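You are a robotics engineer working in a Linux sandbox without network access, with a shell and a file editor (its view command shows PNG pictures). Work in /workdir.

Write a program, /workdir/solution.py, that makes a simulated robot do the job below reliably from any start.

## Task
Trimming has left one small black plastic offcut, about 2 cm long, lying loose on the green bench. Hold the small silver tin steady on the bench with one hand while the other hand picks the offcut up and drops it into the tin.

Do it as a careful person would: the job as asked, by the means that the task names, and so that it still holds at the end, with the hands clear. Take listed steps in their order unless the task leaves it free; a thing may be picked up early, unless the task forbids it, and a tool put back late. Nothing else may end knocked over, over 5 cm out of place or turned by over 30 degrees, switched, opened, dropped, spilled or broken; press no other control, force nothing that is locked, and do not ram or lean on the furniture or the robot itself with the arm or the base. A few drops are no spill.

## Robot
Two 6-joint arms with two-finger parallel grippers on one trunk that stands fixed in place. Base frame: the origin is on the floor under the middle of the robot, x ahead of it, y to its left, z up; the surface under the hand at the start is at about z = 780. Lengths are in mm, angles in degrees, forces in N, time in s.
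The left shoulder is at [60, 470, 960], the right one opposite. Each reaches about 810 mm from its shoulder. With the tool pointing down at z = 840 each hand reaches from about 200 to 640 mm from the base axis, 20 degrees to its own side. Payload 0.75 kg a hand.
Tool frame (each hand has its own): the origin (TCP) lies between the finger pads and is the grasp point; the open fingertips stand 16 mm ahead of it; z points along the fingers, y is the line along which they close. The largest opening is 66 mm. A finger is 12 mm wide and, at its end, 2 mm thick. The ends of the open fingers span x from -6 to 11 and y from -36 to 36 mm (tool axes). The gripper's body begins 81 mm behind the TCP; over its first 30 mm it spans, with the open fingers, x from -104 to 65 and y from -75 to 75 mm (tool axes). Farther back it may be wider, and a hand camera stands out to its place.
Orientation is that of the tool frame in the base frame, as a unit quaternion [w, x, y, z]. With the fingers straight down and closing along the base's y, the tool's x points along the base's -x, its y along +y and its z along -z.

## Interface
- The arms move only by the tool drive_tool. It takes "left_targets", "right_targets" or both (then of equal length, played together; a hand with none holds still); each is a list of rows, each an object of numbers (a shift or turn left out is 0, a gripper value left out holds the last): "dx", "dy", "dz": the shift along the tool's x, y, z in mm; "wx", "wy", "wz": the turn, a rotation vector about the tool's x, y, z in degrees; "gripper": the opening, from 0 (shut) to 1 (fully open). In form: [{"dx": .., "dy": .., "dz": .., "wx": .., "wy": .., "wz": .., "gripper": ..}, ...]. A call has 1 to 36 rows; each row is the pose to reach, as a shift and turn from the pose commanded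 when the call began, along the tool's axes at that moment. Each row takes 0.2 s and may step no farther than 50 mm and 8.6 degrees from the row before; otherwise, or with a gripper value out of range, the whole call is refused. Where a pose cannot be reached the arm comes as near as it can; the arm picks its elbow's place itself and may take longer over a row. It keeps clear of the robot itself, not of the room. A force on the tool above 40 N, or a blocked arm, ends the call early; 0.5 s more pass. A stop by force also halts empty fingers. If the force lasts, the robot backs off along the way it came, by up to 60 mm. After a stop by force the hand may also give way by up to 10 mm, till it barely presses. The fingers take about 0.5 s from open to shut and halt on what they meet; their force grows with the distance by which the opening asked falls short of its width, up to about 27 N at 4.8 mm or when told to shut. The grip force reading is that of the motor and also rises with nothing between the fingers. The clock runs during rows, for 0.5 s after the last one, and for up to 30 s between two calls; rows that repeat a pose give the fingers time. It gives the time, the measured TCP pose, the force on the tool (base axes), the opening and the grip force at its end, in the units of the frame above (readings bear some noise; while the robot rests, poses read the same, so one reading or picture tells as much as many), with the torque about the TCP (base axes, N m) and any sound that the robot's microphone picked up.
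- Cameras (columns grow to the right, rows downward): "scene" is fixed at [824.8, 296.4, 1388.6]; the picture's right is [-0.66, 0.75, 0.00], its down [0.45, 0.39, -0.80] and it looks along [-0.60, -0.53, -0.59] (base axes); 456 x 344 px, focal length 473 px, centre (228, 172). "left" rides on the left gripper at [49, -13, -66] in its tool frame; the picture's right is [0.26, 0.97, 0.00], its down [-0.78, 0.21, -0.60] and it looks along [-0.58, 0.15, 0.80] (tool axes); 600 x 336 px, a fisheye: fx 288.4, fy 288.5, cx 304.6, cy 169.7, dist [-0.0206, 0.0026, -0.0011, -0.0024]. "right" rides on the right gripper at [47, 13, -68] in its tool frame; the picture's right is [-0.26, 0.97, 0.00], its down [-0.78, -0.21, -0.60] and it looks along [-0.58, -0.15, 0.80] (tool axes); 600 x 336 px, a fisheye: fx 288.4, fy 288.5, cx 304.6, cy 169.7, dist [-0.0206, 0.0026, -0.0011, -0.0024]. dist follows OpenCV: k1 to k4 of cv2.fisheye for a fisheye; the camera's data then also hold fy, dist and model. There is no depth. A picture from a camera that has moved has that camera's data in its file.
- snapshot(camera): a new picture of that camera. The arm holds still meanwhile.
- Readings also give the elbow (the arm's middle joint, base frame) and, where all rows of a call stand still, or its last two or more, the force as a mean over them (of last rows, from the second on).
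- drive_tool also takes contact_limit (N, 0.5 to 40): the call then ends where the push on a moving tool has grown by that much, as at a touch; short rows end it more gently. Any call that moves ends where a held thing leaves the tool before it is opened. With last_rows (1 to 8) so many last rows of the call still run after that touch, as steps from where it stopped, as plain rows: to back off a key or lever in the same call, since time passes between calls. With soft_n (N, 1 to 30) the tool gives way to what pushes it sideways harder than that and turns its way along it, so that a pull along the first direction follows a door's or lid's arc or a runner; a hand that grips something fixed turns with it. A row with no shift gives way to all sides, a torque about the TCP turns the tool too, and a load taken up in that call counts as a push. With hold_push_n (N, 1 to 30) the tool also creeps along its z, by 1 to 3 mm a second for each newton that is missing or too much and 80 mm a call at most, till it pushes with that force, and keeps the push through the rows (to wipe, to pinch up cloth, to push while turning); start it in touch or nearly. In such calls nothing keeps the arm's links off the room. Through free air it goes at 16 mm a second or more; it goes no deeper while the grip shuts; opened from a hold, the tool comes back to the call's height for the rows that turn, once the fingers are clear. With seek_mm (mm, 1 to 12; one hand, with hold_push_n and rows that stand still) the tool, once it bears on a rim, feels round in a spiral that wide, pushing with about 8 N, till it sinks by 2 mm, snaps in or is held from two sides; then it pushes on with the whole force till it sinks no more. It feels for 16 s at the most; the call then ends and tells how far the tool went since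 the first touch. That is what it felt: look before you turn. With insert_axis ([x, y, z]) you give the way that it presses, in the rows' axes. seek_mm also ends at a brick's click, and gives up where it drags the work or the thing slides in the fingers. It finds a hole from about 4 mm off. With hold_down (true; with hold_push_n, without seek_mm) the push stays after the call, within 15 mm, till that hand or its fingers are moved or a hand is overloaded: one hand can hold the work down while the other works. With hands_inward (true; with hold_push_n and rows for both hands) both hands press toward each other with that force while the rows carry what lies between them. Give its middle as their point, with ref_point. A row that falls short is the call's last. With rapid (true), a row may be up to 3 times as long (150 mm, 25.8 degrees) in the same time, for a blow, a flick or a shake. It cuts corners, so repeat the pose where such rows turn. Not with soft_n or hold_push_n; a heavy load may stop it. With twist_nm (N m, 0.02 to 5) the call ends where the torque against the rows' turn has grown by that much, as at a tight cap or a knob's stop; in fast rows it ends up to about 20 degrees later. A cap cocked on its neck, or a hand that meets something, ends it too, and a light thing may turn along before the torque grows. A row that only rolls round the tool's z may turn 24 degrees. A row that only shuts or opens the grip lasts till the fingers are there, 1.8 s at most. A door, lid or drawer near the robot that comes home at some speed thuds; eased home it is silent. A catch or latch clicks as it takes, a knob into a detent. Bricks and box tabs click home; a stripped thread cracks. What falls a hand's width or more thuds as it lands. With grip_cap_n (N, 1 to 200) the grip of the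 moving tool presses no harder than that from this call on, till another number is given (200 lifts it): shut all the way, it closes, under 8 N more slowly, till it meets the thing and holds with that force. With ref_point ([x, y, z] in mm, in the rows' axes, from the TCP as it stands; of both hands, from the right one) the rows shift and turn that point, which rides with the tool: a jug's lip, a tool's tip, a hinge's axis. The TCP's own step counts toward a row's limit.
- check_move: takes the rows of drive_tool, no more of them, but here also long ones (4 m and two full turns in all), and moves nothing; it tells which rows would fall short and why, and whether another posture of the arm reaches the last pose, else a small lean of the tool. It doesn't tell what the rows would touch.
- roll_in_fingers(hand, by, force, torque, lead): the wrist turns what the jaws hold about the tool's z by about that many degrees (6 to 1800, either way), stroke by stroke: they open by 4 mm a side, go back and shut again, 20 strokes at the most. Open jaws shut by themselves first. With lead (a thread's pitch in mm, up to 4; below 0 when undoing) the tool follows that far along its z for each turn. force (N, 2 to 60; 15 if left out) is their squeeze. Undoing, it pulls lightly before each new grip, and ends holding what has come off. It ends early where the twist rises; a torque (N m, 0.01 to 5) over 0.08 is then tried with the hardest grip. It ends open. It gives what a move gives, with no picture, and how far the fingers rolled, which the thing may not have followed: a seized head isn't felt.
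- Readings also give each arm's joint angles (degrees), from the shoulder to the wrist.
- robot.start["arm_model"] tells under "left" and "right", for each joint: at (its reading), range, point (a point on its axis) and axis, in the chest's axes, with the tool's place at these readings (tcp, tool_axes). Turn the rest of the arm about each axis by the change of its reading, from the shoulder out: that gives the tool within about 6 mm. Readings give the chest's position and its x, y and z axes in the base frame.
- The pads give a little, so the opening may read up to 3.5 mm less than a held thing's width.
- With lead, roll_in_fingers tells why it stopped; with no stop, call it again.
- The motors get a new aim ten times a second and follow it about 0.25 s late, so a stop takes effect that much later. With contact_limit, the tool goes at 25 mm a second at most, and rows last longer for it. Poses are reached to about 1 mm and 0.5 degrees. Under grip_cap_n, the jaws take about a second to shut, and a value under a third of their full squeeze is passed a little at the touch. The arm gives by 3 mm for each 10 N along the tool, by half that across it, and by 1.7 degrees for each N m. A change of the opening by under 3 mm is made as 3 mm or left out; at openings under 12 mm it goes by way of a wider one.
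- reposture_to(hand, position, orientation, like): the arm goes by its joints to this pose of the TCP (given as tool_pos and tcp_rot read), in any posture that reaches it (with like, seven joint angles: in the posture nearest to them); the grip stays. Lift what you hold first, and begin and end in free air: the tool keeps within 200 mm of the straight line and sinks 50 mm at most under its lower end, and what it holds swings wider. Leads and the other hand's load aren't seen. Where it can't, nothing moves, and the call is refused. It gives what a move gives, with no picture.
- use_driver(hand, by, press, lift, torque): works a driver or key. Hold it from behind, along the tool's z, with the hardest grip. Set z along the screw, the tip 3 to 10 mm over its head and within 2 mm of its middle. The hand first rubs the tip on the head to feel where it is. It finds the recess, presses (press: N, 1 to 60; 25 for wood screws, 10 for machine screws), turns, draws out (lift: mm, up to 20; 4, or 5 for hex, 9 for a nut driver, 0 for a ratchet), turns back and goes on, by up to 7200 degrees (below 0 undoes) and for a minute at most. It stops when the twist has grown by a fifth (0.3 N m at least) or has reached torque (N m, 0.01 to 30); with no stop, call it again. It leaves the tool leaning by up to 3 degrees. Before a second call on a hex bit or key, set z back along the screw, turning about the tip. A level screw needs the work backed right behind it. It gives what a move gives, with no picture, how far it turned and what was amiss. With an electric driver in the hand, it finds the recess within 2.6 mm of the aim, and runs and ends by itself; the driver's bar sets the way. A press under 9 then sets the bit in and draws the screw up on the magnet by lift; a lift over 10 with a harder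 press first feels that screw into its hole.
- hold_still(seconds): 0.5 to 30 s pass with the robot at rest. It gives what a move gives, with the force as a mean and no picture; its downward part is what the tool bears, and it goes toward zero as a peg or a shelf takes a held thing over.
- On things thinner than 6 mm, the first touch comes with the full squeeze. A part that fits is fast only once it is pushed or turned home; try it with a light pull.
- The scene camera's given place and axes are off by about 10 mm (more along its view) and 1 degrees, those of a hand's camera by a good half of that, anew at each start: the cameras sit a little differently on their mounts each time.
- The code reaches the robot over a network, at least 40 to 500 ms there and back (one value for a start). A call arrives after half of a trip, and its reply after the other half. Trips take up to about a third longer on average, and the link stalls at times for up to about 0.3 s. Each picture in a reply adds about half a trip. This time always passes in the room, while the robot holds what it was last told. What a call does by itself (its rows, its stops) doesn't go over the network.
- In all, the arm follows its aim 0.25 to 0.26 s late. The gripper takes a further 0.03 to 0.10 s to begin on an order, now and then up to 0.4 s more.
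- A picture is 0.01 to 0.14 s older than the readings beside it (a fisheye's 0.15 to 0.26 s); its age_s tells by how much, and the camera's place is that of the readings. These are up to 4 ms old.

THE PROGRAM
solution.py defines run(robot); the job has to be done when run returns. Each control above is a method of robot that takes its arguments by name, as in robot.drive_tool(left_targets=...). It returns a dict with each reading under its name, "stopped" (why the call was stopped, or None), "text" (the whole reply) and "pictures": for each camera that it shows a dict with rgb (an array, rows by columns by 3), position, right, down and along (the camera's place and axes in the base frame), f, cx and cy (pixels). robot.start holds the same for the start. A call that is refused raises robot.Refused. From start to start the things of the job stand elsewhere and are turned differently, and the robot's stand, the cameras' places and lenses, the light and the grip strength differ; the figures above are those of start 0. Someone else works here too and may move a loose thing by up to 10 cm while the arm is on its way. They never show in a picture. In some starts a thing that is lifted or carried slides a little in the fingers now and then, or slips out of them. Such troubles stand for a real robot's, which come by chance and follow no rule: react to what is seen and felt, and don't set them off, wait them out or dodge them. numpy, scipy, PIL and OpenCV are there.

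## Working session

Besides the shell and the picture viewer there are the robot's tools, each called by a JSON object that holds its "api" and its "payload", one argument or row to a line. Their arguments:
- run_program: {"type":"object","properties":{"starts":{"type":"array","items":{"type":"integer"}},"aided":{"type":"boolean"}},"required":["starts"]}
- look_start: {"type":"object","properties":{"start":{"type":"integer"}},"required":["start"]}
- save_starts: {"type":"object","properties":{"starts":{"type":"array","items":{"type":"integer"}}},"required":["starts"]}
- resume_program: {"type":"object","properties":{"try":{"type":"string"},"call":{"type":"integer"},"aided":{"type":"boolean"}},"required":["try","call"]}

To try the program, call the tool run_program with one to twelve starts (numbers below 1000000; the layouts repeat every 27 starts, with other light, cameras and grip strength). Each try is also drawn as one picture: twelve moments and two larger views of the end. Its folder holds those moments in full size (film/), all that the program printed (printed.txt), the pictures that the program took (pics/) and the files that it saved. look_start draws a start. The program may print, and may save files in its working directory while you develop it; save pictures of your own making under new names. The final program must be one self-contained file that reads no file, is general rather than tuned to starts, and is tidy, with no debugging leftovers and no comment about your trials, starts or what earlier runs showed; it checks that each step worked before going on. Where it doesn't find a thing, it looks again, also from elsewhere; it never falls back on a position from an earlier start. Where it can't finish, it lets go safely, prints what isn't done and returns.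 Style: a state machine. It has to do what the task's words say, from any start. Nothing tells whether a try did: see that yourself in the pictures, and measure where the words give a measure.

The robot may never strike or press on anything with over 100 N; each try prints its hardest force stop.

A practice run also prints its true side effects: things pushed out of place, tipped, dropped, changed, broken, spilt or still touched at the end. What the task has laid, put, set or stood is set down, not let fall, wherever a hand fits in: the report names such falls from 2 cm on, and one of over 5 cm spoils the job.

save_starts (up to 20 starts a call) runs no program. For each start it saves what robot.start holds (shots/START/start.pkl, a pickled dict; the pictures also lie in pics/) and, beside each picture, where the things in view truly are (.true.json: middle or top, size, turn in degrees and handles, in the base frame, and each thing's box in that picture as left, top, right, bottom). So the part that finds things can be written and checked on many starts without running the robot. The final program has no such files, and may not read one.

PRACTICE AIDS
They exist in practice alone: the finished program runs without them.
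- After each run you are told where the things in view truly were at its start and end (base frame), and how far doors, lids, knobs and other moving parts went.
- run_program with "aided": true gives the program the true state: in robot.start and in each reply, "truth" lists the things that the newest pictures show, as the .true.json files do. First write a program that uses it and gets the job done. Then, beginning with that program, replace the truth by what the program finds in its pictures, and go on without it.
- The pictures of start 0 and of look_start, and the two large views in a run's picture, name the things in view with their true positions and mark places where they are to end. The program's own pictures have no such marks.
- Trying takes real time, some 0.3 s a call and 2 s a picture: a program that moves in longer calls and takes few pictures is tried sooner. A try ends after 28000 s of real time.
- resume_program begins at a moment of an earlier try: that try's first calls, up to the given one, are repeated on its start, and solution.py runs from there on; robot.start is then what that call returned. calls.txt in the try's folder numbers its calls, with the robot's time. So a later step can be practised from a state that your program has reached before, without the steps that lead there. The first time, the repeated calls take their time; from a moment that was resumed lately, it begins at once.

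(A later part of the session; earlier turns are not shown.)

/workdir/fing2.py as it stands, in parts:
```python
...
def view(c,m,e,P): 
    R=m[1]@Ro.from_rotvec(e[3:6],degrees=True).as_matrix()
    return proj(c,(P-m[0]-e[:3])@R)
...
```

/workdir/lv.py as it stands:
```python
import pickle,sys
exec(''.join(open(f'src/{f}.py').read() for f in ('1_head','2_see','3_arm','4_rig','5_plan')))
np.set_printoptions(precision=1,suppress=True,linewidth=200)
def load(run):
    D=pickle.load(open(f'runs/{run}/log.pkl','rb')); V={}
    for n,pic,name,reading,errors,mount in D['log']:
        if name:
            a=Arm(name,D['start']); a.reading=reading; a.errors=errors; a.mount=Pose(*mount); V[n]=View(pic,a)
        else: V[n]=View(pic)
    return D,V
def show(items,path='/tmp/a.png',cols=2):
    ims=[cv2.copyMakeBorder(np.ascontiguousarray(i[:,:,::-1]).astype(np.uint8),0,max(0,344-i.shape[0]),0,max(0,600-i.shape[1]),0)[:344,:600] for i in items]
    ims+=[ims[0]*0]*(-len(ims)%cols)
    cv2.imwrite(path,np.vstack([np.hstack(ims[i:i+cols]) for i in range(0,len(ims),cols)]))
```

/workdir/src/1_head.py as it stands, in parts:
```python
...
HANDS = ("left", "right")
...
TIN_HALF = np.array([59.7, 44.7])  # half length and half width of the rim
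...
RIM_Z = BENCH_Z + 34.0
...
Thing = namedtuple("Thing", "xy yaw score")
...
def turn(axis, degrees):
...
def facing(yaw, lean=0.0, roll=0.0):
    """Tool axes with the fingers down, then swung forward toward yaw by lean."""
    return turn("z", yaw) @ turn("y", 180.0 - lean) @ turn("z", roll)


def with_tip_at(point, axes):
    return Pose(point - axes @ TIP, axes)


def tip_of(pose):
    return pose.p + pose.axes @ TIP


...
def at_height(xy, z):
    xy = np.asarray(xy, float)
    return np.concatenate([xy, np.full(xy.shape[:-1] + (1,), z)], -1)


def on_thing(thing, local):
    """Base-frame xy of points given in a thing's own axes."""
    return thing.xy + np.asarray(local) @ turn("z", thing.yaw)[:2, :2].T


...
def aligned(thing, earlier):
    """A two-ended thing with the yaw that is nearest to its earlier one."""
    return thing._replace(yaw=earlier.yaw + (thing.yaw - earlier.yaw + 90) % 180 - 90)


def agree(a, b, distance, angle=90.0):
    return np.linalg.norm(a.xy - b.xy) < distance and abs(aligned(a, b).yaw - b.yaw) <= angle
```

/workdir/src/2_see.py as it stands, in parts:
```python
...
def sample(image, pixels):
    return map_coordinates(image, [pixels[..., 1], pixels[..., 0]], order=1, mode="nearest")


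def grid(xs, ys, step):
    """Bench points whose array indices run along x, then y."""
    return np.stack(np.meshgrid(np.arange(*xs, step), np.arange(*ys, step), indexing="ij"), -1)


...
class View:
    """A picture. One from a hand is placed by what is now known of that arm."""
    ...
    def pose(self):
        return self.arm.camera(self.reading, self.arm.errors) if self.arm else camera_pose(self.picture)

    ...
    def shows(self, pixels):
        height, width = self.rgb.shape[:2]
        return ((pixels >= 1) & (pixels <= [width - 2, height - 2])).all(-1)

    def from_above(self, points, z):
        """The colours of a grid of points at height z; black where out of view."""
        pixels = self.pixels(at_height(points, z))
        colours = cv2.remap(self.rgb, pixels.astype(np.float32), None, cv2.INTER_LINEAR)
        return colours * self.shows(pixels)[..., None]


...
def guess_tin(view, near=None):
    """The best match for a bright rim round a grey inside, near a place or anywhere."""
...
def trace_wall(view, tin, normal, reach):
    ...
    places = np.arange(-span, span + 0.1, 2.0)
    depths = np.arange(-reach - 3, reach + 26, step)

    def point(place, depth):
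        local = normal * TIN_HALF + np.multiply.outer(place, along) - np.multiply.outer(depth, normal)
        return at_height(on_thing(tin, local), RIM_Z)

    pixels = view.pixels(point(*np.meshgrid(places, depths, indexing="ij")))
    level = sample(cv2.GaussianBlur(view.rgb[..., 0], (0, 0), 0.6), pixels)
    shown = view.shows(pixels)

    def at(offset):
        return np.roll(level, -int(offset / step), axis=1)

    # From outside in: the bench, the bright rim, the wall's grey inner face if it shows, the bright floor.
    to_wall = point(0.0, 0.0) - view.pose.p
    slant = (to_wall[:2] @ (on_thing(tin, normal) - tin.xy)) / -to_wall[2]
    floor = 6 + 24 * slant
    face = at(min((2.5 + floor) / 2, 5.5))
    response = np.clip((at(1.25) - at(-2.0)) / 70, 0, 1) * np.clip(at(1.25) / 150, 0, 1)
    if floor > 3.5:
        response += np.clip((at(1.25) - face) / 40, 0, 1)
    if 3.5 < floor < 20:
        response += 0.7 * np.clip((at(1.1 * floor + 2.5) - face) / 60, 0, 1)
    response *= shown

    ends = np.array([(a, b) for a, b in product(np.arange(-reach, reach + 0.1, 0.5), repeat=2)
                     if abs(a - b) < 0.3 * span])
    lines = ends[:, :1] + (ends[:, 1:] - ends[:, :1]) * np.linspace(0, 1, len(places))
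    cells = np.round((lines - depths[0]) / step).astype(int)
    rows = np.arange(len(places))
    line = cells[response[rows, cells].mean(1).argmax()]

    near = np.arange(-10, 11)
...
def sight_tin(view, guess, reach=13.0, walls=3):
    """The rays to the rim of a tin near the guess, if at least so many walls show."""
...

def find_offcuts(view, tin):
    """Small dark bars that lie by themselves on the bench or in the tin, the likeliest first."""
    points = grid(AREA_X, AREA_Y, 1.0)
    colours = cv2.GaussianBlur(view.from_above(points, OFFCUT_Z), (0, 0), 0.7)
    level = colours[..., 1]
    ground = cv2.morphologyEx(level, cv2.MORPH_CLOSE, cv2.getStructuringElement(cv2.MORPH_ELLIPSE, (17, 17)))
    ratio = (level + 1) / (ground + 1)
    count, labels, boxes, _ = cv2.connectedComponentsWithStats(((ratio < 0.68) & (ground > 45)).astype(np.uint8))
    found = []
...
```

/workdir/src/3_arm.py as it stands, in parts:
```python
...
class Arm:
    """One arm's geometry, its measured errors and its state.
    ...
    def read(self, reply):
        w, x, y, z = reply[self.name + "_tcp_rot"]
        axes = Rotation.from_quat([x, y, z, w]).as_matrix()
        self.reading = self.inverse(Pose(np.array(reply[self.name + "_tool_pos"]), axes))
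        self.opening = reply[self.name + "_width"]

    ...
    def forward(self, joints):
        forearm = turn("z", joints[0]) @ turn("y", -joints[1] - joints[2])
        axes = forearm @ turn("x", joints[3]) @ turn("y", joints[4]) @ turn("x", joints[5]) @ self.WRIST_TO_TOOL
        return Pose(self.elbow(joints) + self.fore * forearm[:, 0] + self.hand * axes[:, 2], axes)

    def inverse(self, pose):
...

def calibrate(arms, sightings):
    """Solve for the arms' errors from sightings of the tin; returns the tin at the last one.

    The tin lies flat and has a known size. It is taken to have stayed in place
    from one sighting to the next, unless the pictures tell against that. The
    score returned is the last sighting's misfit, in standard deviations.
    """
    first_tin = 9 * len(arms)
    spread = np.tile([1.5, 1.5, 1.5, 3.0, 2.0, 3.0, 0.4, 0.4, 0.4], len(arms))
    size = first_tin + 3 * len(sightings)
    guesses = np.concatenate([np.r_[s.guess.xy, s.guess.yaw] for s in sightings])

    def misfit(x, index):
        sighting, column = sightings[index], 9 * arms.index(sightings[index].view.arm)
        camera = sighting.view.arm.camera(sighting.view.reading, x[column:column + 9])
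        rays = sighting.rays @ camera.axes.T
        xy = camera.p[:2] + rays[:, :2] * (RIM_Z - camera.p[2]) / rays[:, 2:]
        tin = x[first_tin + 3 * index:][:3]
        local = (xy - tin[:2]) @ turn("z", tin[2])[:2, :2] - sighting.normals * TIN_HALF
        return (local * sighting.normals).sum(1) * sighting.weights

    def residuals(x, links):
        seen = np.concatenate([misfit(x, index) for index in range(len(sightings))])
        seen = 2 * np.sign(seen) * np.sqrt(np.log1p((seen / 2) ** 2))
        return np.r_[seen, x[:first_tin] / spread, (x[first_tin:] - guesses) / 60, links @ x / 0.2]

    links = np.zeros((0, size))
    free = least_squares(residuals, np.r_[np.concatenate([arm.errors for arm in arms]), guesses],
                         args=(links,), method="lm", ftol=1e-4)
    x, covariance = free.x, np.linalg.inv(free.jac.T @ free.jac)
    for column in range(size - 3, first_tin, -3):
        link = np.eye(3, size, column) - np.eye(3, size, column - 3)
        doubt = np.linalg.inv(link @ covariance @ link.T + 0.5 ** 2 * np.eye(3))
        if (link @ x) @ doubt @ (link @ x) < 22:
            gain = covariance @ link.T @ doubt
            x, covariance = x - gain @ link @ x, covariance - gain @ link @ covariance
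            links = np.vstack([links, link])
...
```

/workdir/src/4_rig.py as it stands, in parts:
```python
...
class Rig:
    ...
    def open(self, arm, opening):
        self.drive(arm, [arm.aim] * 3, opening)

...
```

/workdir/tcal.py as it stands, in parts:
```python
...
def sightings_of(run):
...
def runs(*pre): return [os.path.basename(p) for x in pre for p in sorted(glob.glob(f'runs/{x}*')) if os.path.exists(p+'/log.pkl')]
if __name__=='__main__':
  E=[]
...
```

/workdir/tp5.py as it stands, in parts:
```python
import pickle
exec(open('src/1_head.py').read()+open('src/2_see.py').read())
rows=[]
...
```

View /tmp/a.png

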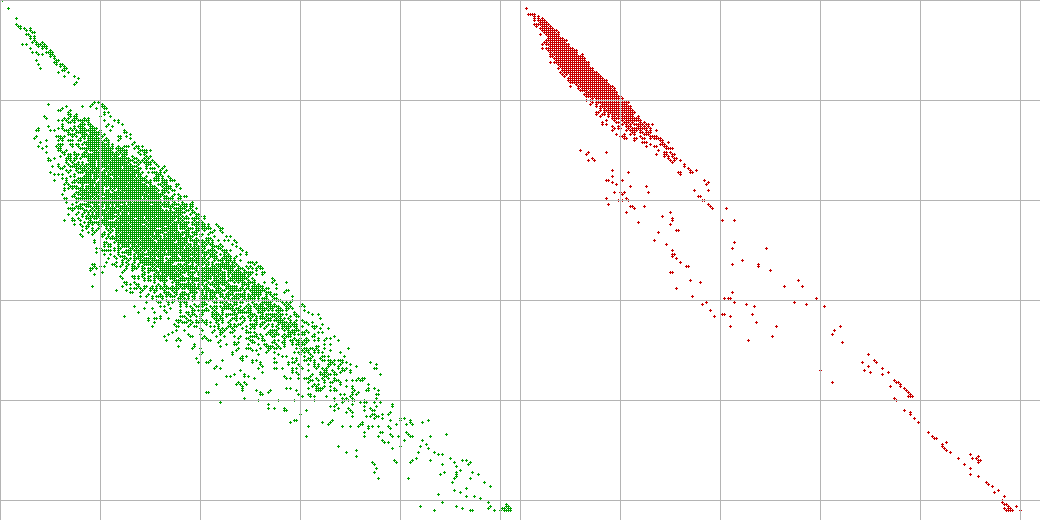

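```bash
cd /workdir && cp -r src src_v1 && python - <<'E'
import re
def sub(path, old, new):
    s=open(path).read(); assert s.count(old)==1,(path,old,s.count(old)); open(path,'w').write(s.replace(old,new))

# --- seeing
sub('src/2_see.py','''    level = sample(cv2.GaussianBlur(view.rgb[..., 0], (0, 0), 0.6), pixels)
    shown = view.shows(pixels)

    def at(offset):
        return np.roll(level, -int(offset / step), axis=1)
''','''    level, green = (sample(cv2.GaussianBlur(view.rgb[..., colour], (0, 0), 0.6), pixels) for colour in (0, 1))
    shown = view.shows(pixels)
    finger = (green < 80) & (green < 1.15 * level + 9)

    def at(offset, values=level):
        return np.roll(values, -int(offset / step), axis=1)
''')
sub('src/2_see.py','''    response *= shown
''','''    response *= shown & ~(at(-2.0, finger) & at(-3.0, finger))
''')
sub('src/2_see.py','''def find_offcuts(view, tin):''','''def wall_misfits(sighting, camera, tin):
    """How far outside a tin's walls a sighting's rays meet the height of the rim."""
    rays = sighting.rays @ camera.axes.T
    xy = camera.p[:2] + rays[:, :2] * (RIM_Z - camera.p[2]) / rays[:, 2:]
    local = (xy - tin.xy) @ turn("z", tin.yaw)[:2, :2] - sighting.normals * TIN_HALF
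    return (local * sighting.normals).sum(1)


def locate_tin(sighting):
    """The tin that fits a sighting, or None if none does."""
    camera, guess = sighting.view.pose, sighting.guess
    fit = least_squares(lambda x: wall_misfits(sighting, camera, Thing(x[:2], x[2], 1.0)), np.r_[guess.xy, guess.yaw])
    return Thing(fit.x[:2], fit.x[2], 1.0) if np.abs(fit.fun).max() < 3.0 else None


def find_offcuts(view, tin):''')

# --- calibration
s=open('src/3_arm.py').read()
s=s[:s.index('def calibrate(')]+'''def calibrate(arms, sightings):
    """Solve for the arms' errors from sightings of a tin that lies flat and has stayed in place.

    Returns the tin, or None, with the errors left as they were, if the sightings do not agree.
    """
    guess = sightings[0].guess
    spread = np.array([1.5, 1.0, 1.2, 3.0, 2.0, 3.0, 0.4, 0.4, 0.4])
    over_tin = with_tip_at(at_height(guess.xy, RIM_Z), facing(0.0))

    def misfits(x):
        tin, parts = Thing(x[:2], x[2], 1.0), []
        for arm, errors in zip(arms, x[3:].reshape(len(arms), -1)):
            joints = arm.inverse(over_tin)
            slip = tip_of(arm.forward(joints + errors[:6])) - tip_of(arm.forward(joints))
            parts += [errors / spread, slip / [3.0, 6.0, 4.0]]
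            parts += [wall_misfits(each, arm.camera(each.view.reading, errors), tin) * each.weights
                      for each in sightings if each.view.arm is arm]
        return np.concatenate(parts)

    start = np.r_[guess.xy, guess.yaw, np.concatenate([arm.errors for arm in arms])]
    fit = least_squares(misfits, start, method="lm", ftol=1e-4)
    if np.abs(fit.fun).max() > 3.3:
        return None
    for arm, errors in zip(arms, fit.x[3:].reshape(len(arms), -1)):
        arm.errors = errors
    return Thing(fit.x[:2], fit.x[2], 1.0)


'''
open('src/3_arm.py','w').write(s)
E
cat > tcal3.py <<'E'
exec(open('tcal.py').read().split("if __name__")[0])
from multiprocessing import Pool
import time
def replay(run):
    D,S=sightings_of(run); _,V=load(run); out=[run]
    arms={n:Arm(n,D['start']) for n in HANDS}; A=list(arms.values())
    for n in sorted(V):
        if V[n].arm: arms[V[n].arm.name].mount=V[n].arm.mount
    ss=[]; tin=None; prev=None
    for i,(n,v,g,t,ok) in enumerate(S):
        arm=arms[v.arm.name]; arm.reading=v.reading
        w=View(v.picture,arm); hover=arm.pose.p[2]<900
        if hover:
            s=sight_tin(w,tin,8.0,2); r=s and locate_tin(s)
        else:
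            gg=guess_tin(w,t.xy); s=sight_tin(w,aligned(gg,t)) if gg.score>0.75 else None
            if i<6 and s:
                t0=time.time(); r=calibrate(A,ss+[s]); dt=time.time()-t0
                if r: ss.append(s)
                if i==5: out.append(f'   cal {len(ss)} {dt:.2f}s {A[0].errors} {A[1].errors}')
            else: r=s and locate_tin(s)
        if r: tin=r
        if i>=5 or not r:
            mis=s and r and np.abs(wall_misfits(s,w.pose,r)).max()
            out.append(f"   {n} {arm.name[0]} {'hover' if hover else 'look '} was {ok} now {bool(r)} walls {s and len(s.rays)//2} "+(f"err {r.xy-t.xy} {aligned(r,t).yaw-t.yaw:.1f} mis {mis:.1f}" if r else f'truth-prev {t.xy-tin.xy if tin else 0}'))
    return '\n'.join(out)
if __name__=='__main__':
    with Pool(2) as p: print('\n'.join(p.map(replay,runs(*sys.argv[1:]))))
E
time python tcal3.py 009 010
```

```text
009_start0
   cal 6 0.05s [-0.8  0.4 -0.6  0.5 -2.   0.9 -0.   0.2  0. ] [-0.9 -0.1  0.2  0.9  2.2  2.3 -0.4 -0.2  0. ]
   16 r look  was True now True walls 4 err [-0.9 -2. ] -1.0 mis 0.4
   22 l hover was False now False walls None truth-prev [-11.1  52. ]
   28 l look  was True now True walls 4 err [-0.3 -2.2] -1.5 mis 0.1
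   35 l hover was True now True walls 4 err [-0.7 -2.1] -1.5 mis 0.2
   41 l hover was False now True walls 3 err [-0.9 -3. ] -0.8 mis 1.1
   48 l look  was True now True walls 4 err [ 0.3 -2.8] -1.2 mis 0.1
   55 l hover was True now True walls 3 err [-0.2 -4.5] -1.6 mis 0.2
   59 l hover was False now True walls 2 err [-0.6 -4.5] -1.3 mis 0.1
   66 l look  was True now True walls 4 err [-0.1 -2.7] -1.2 mis 0.2
   73 l hover was True now True walls 4 err [-1.1 -2. ] -1.1 mis 0.5
   77 l hover was True now True walls 3 err [-1.5 -2.4] -1.7 mis 1.0
   98 l look  was True now True walls 4 err [-0.4 -1.8] -1.7 mis 0.1
009_start10
   cal 6 0.05s [ 0.6  0.1  0.4 -2.4  0.1  1.6  0.  -0.1  0. ] [ 1.4  0.4 -0.7 -2.9 -2.1 -2.  -0.2 -0.3 -0. ]
   16 r look  was True now True walls 4 err [ 1.2 -2. ] 0.0 mis 0.1
   23 l hover was False now False walls None truth-prev [83.8 43. ]
   29 r look  was True now True walls 4 err [ 2.3 -0.4] 0.4 mis 0.5
   36 l hover was True now True walls 4 err [ 2.3 -3.4] 0.9 mis 0.7
   40 l hover was True now True walls 3 err [ 3.3 -4.3] 1.2 mis 1.3
   61 r look  was True now True walls 4 err [ 2.  -0.8] 0.7 mis 0.3
009_start13
   cal 6 0.05s [-1.3 -0.3  0.1  2.9 -1.3  3.2  0.4  0.1  0. ] [-0.   0.3 -0.1  0.5 -0.7  2.6  0.   0.   0. ]
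   16 r look  was True now True walls 4 err [1.3 0.4] 1.0 mis 1.3
   23 l hover was False now False walls None truth-prev [-13.3  52.6]
   28 l look  was True now True walls 4 err [1.9 1.5] 0.4 mis 0.2
   35 l hover was True now True walls 3 err [1.8 1. ] 0.3 mis 0.4
   39 l hover was True now True walls 2 err [1.1 0.4] 0.6 mis 0.0
   58 l look  was True now True walls 4 err [1.7 1. ] 0.7 mis 0.3
009_start20
   cal 6 0.05s [ 0.6  0.1  0.1 -2.1  1.   1.7 -0.  -0.1  0. ] [ 0.1 -0.3  0.5 -0.8  1.6  1.5 -0.2 -0.1 -0. ]
   16 r look  was True now True walls 4 err [-3.1 -1.3] -0.6 mis 0.4
   22 l hover was True now True walls 3 err [-3.7 -1.7] -0.7 mis 0.3
   26 l hover was True now True walls 3 err [-3.4 -1.6] -0.2 mis 0.2
   56 l look  was True now True walls 4 err [-3.6 -1. ] -0.6 mis 0.1
009_start23
   cal 6 0.05s [-0.5 -0.  -0.2  1.1 -0.7 -0.2  0.  -0.2 -0. ] [-0.3 -0.2  0.   0.5  0.2  1.   0.1 -0.3  0. ]
   16 r look  was True now True walls 4 err [-0.2  0.5] -0.5 mis 0.2
   22 l hover was True now True walls 3 err [-0.  -0.4] -0.2 mis 0.2
   26 l hover was True now False walls None truth-prev [0.  0.4]
   45 l look  was True now True walls 4 err [-0.3  0.5] -0.5 mis 0.3
009_start4
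   cal 6 0.05s [-1.5  0.3 -0.4  2.3 -2.7 -1.  -0.2 -0.1 -0. ] [ 0.1  0.3 -0.4  0.4 -1.3  2.5 -0.4 -0.  -0. ]
   16 r look  was True now True walls 4 err [ 3.4 -1.3] 0.0 mis 0.9
   23 r hover was True now True walls 4 err [5.4 1.2] 0.3 mis 1.2
   30 r hover was True now False walls None truth-prev [-7.4 -1.2]
   55 l look  was True now True walls 4 err [ 4.5 -2.2] 0.0 mis 0.6
010_start1
   cal 6 0.05s [-0.7 -0.4  0.4  1.7  1.1 -1.4 -0.1 -0.1 -0. ] [ 0.7 -0.2 -0.3 -2.2 -0.1 -0.2  0.4 -0.3  0. ]
   16 r look  was True now True walls 4 err [-2.6 -1.1] 0.5 mis 0.4
   21 l hover was True now True walls 3 err [-3.  -0.3] 0.7 mis 0.7
   42 l look  was True now True walls 4 err [-2.1 -0.8] 0.9 mis 1.0
010_start11
   cal 6 0.06s [-1.7 -0.4  0.5  3.8 -0.2  1.8 -0.1 -0.2  0. ] [-0.1 -0.2  0.3  0.6 -0.1 -2.5  0.1 -0.2 -0. ]
   16 r look  was True now True walls 4 err [-0.5  2. ] -0.0 mis 0.4
   21 l hover was False now False walls None truth-prev [-41.5  38. ]
   25 l look  was True now True walls 4 err [0.5 2.7] 0.1 mis 0.2
   33 l hover was True now True walls 4 err [-1.3  1.2] 0.0 mis 0.2
   65 l look  was True now True walls 4 err [-0.2  2.3] -0.4 mis 0.2
   73 l hover was True now True walls 4 err [-1.7  1. ] -0.3 mis 0.2
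010_start12
   cal 6 0.05s [-0.6 -0.4  0.5  2.2  1.4 -0.5 -0.1 -0.1  0. ] [ 0.2 -0.1  0.1  0.8 -0.5  2.6  0.2 -0.4  0.1]
   16 r look  was True now True walls 4 err [-1.   3.3] 0.6 mis 0.5
   21 l hover was False now True walls 4 err [-2.5  2.2] 0.6 mis 0.7
   25 l look  was True now True walls 4 err [-0.8  3. ] 0.5 mis 0.1
   33 l hover was True now True walls 4 err [-1.6  2.5] 0.5 mis 0.4
   65 r look  was True now True walls 4 err [-1.5  3.2] 0.2 mis 0.3
   72 l hover was False now False walls None truth-prev [-63.5  -4.2]
   76 l look  was True now True walls 4 err [-1.2  3.7] 0.9 mis 0.3
   85 l hover was True now True walls 3 err [-1.3  3.1] 0.9 mis 0.3
010_start14
   cal 6 0.05s [ 0.5  0.   0.  -0.5  1.3 -2.   0.  -0.2 -0. ] [ 0.2  0.1 -0.  -0.   0.5  0.2 -0.2  0.  -0. ]
   16 r look  was True now True walls 4 err [-1.7  0.2] 0.2 mis 0.2
   22 l hover was True now True walls 3 err [-1.4 -0.8] 0.5 mis 0.2
   45 l look  was True now True walls 4 err [-1.8  1.3] 0.5 mis 0.2
010_start15
   cal 6 0.05s [-0.4  0.2 -0.8  1.5 -2.   3.1 -0.3 -0.   0. ] [-0.1  0.7 -0.4  2.1 -2.1 -0.7  0.   0.1 -0. ]
   16 r look  was True now True walls 4 err [3.5 2.1] 0.5 mis 0.6
   22 l hover was True now True walls 4 err [3.6 1.2] 0.3 mis 0.6
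   44 l look  was True now True walls 4 err [3.4 2.2] 0.1 mis 0.3
010_start17
   cal 6 0.05s [ 1.2  0.7 -0.4 -4.7 -1.3  1.6 -0.2 -0.2  0. ] [ 0.2  0.1 -0.6 -1.7 -0.3 -0.2  0.1 -0.1  0. ]
   16 r look  was True now True walls 4 err [ 2.6 -3.2] 0.7 mis 0.2
   21 l hover was False now False walls None truth-prev [40.4 81.2]
   25 l look  was True now True walls 4 err [ 2.  -3.8] 0.3 mis 0.3
   31 l hover was False now True walls 3 err [ 2.1 -4.5] 0.3 mis 0.5
   35 l look  was True now True walls 4 err [ 2.1 -4. ] 0.2 mis 0.3
   45 l hover was True now True walls 3 err [ 1.8 -4.5] 0.4 mis 0.4
   66 l look  was True now True walls 4 err [ 3.3 -4.1] -0.3 mis 0.3
010_start2
   cal 6 0.05s [-0.2 -0.1  0.3  0.2 -0.1  1.4  0.2  0.1  0. ] [-0.8 -0.1 -0.1  1.9  0.1 -0.6  0.2 -0.1  0. ]
   16 r look  was True now True walls 4 err [0.9 1.1] 0.5 mis 0.3
   21 l hover was True now True walls 3 err [0.4 0.2] 0.5 mis 0.2
   43 l look  was True now True walls 4 err [1.6 0.7] 0.4 mis 0.1
010_start3
   cal 6 0.05s [ 0.8  0.5 -0.2 -3.5 -0.6  3.5 -0.1  0.2  0.1] [-0.4  0.3 -0.5  0.   0.7 -0.9  0.2 -0.3 -0. ]
   16 r look  was True now True walls 4 err [-0.1 -3.4] 0.1 mis 0.3
   21 l hover was True now True walls 4 err [-21.5 -47. ] 1.0 mis 0.5
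   29 l look  was True now True walls 4 err [-0.1 -2.3] 0.9 mis 0.3
   33 l hover was True now True walls 3 err [ 0.  -3.2] 0.9 mis 0.1
   61 l look  was True now True walls 4 err [ 0.9 -2.7] 0.2 mis 0.5
010_start6
   cal 6 0.05s [-0.5 -0.1  0.1  1.2 -1.1  0.2  0.  -0.1  0. ] [-0.8  0.7 -1.   2.2 -1.6 -2.8 -0.1 -0.4 -0.1]
   16 r look  was True now True walls 4 err [ 2. -1.] 0.1 mis 0.2
   21 l hover was True now True walls 3 err [ 1.1 -1.6] -0.3 mis 0.6
   44 r look  was True now True walls 4 err [ 2.  -1.2] -0.4 mis 0.1
010_start7
   cal 6 0.05s [ 1.   0.1  0.6 -3.5  1.9 -3.8 -0.  -0.3 -0.1] [ 1.4 -0.3  0.2 -4.6  1.4  2.5  0.1 -0.2  0. ]
   16 r look  was True now True walls 4 err [-3.9 -4.2] -0.5 mis 0.3
   22 l hover was False now False walls None truth-prev [-41.1  33.2]
   27 l look  was True now True walls 4 err [-3.6 -4.3] 0.1 mis 0.4
   33 l hover was True now True walls 3 err [-4.4 -5.2] 0.2 mis 0.9
   56 l look  was True now True walls 4 err [-4.2 -3.7] -0.4 mis 0.6
010_start8
   cal 6 0.05s [-1.4 -0.1 -0.2  4.   0.4 -1.6 -0.1 -0.3 -0. ] [-1.  -0.  -0.   2.9  1.4 -1.4  0.  -0.4 -0. ]
   16 r look  was True now True walls 4 err [-4.1  2.9] 0.1 mis 0.6
   22 l hover was True now True walls 4 err [-5.1  2.8] 0.0 mis 0.4
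   47 l look  was True now True walls 4 err [-3.8  3.1] -0.2 mis 0.2
010_start9
   cal 6 0.05s [ 0.   0.2 -0.1 -0.1 -0.1 -2.4 -0.4 -0.3 -0.1] [-0.1  0.2 -0.6  0.9 -1.2 -1.4  0.2 -0.2 -0. ]
   16 r look  was True now True walls 4 err [-0.   1.2] 0.7 mis 0.2
   21 l hover was False now True walls 4 err [-17.7 -48.7] -0.4 mis 0.4
   25 l look  was True now True walls 4 err [-0.3  1.6] -0.0 mis 0.2
   31 l hover was True now True walls 4 err [-0.1  0.4] -0.1 mis 0.4
   53 l look  was True now True walls 4 err [0.3 1.4] -0.0 mis 0.3
real	0m24.423s
user	0m46.530s
sys	0m0.554s
```

```bash
cd /workdir && cat > tgreen.py <<'E'
exec(open('tcal.py').read().split("if __name__")[0])
def share(view,tin):
    points=on_thing(tin,grid((-54,55),(-39,40),3.0))
    red,green,_=cv2.split(view.from_above(points,RIM_Z))
    bench=(green>1.15*red+8)&(green>55)
    return bench.sum()/max((green>55).sum(),1)
ims=[]
for run in runs('009','010'):
    D,S=sightings_of(run)
    for n,v,g,t,ok in S:
        if v.arm.pose.p[2]<900:
            sh=lambda d:np.array([share(v,g._replace(xy=g.xy+d*np.array([np.cos(a),np.sin(a)]))) for a in np.arange(8)*np.pi/4])*100
            print(run,n,ok,'open %.0f'%v.arm.pose.p[2],'off %.0f'%np.linalg.norm(g.xy-t.xy),'%.3f'%share(v,g),sh(20).round(),sh(40).round())
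            if (run,n) in (('009_start23',26),('009_start4',30),('009_start0',59),('009_start13',39)): ims.append(v.rgb)
show(ims)
E
python tgreen.py
```

```text
009_start0 22 False open 849 off 54 0.570 [64. 49. 36. 42. 52. 61. 70. 68.] [75. 37.  7. 25. 57. 77. 94. 81.]
009_start0 35 True open 853 off 5 0.000 [16. 20. 16. 10.  5. 16. 16. 17.] [38. 49. 41. 22.  9. 31. 31. 36.]
009_start0 41 False open 808 off 5 0.000 [6. 5. 1. 0. 0. 7. 9. 9.] [19. 13.  3.  0.  2. 14. 18. 22.]
009_start0 55 True open 856 off 6 0.000 [12.  9.  9.  9.  7.  3.  0. 11.] [32. 25. 29. 25. 20. 11.  5. 27.]
009_start0 59 False open 809 off 7 0.000 [0. 6. 7. 7. 6. 3. 0. 0.] [ 2. 13. 17. 14. 21. 16.  0.  0.]
009_start0 73 True open 847 off 6 0.000 [16. 19. 15.  9.  4. 16. 16. 17.] [36. 49. 41. 21.  7. 30. 33. 34.]
009_start0 77 True open 808 off 6 0.000 [7. 4. 1. 0. 0. 7. 9. 9.] [19. 14.  2.  1.  2. 14. 19. 22.]
009_start10 23 False open 853 off 95 0.909 [ 79.  80.  93. 100. 100.  98.  92.  84.] [ 74.  72.  97. 100.  99. 100.  96.  85.]
009_start10 36 True open 851 off 4 0.000 [18. 18. 17. 20. 16. 15. 12. 18.] [30. 37. 41. 49. 42. 35. 39. 40.]
009_start10 40 True open 809 off 4 0.000 [12. 10.  8.  6.  0. 14. 15. 16.] [18. 22. 21. 13.  9. 34. 35. 34.]
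009_start13 23 False open 851 off 55 0.446 [53. 46. 35. 29. 34. 39. 52. 54.] [63. 51. 17. 18. 28. 32. 61. 67.]
009_start13 35 True open 850 off 3 0.000 [ 5. 14. 16.  9.  0.  9. 15.  9.] [29. 39. 34. 20.  0. 22. 39. 28.]
009_start13 39 True open 809 off 3 0.000 [ 6. 11. 12. 10.  0.  0.  0.  4.] [12. 18. 32. 25.  0.  0.  0.  9.]
009_start20 22 True open 852 off 4 0.000 [13. 11. 15. 16.  3.  3. 14. 17.] [29. 31. 36. 36. 15.  8. 30. 38.]
009_start20 26 True open 810 off 3 0.000 [16. 14. 12. 12.  2.  1.  4. 10.] [37. 29. 26. 32. 15.  0.  3. 18.]
009_start23 22 True open 853 off 1 0.000 [ 9.  5. 11. 11.  4.  0. 13. 15.] [25. 21. 32. 30. 12.  0. 26. 40.]
009_start23 26 True open 808 off 1 0.000 [ 3.  4. 10. 10.  5.  0.  0.  0.] [ 3.  8. 21. 27. 23.  0.  0.  0.]
009_start4 23 True open 852 off 7 0.000 [18. 16. 18. 14.  9.  5. 13. 14.] [40. 40. 42. 29. 17. 12. 34. 33.]
009_start4 30 True open 811 off 9 0.000 [0. 0. 0. 0. 0. 1. 1. 0.] [ 0.  0.  0.  0.  0.  4. 12.  4.]
010_start1 21 True open 859 off 5 0.000 [ 7.  7. 20. 23. 13.  0.  9. 12.] [22. 18. 41. 47. 30.  0. 24. 40.]
010_start11 21 False open 861 off 56 0.464 [63. 49. 33. 29. 40. 51. 60. 66.] [85. 65. 40. 18. 39. 66. 77. 84.]
010_start11 33 True open 860 off 2 0.000 [21. 18. 13.  8.  5.  0.  5. 14.] [43. 37. 33. 18. 13.  2. 13. 35.]
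010_start11 73 True open 861 off 2 0.000 [14. 13. 12.  7.  6.  1.  4. 12.] [42. 36. 31. 16. 13.  4. 11. 31.]
010_start12 21 False open 859 off 5 0.000 [12. 13. 13.  7.  7.  3. 13. 13.] [25. 32. 38. 25. 17.  6. 25. 30.]
010_start12 33 True open 859 off 2 0.000 [14. 10. 10.  6.  8.  4. 13. 17.] [28. 31. 34. 25. 15.  9. 27. 35.]
010_start12 72 False open 864 off 63 0.599 [73. 74. 63. 47. 43. 52. 63. 70.] [78. 81. 77. 42. 27. 45. 71. 76.]
010_start12 85 True open 866 off 37 0.000 [ 6. 11. 11. 10. 17. 17.  9.  0.] [21. 36. 27. 27. 39. 40. 31.  0.]
010_start14 22 True open 860 off 3 0.000 [16. 13. 11. 12.  9.  6.  0.  9.] [39. 35. 35. 35. 25. 17.  1. 21.]
010_start15 22 True open 860 off 5 0.000 [13. 11.  7.  8.  4.  9.  5.  8.] [32. 23. 18. 17.  5. 18. 10. 19.]
010_start17 21 False open 858 off 91 0.615 [60. 46. 47. 59. 71. 76. 80. 74.] [56. 26. 34. 64. 80. 83. 98. 83.]
010_start17 31 False open 862 off 6 0.000 [10.  7. 13. 14.  9.  0.  8. 13.] [21. 23. 37. 34. 25.  0. 21. 29.]
010_start17 45 True open 861 off 7 0.000 [10.  7. 13. 15.  9.  0.  8. 13.] [22. 23. 39. 35. 25.  0. 21. 31.]
010_start2 21 True open 861 off 2 0.000 [ 2.  8. 13.  8.  0.  7. 17. 13.] [13. 28. 33. 23.  1. 18. 44. 34.]
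010_start3 21 True open 859 off 62 0.034 [ 5.  5. 12. 19. 11. 15. 22. 13.] [21. 29. 30. 37. 16. 26. 39. 29.]
010_start3 33 True open 857 off 13 0.000 [ 7. 13. 14. 13.  2.  5. 13. 12.] [20. 37. 35. 31.  5. 16. 33. 28.]
010_start6 21 True open 859 off 2 0.000 [16. 12.  8. 15. 12.  5.  0. 14.] [46. 26. 26. 32. 29. 16.  3. 39.]
010_start7 22 False open 860 off 51 0.696 [85. 76. 61. 46. 52. 70. 82. 86.] [100.  84.  57.  18.  30.  72.  91. 100.]
010_start7 33 True open 861 off 9 0.000 [14.  5. 11. 10.  5.  1.  4. 18.] [36. 18. 26. 25. 10.  4. 14. 43.]
010_start8 22 True open 863 off 6 0.000 [15. 17. 12.  4.  0.  1.  1. 11.] [39. 42. 31. 14.  0.  1.  1. 25.]
010_start9 21 False open 859 off 61 0.020 [ 3.  4.  6.  0.  3. 11. 14. 11.] [16. 23. 25.  9.  4. 19. 29. 20.]
010_start9 31 True open 858 off 0 0.000 [ 7. 14. 14. 16. 12. 15. 12.  6.] [30. 34. 34. 33. 16. 29. 29. 21.]
```

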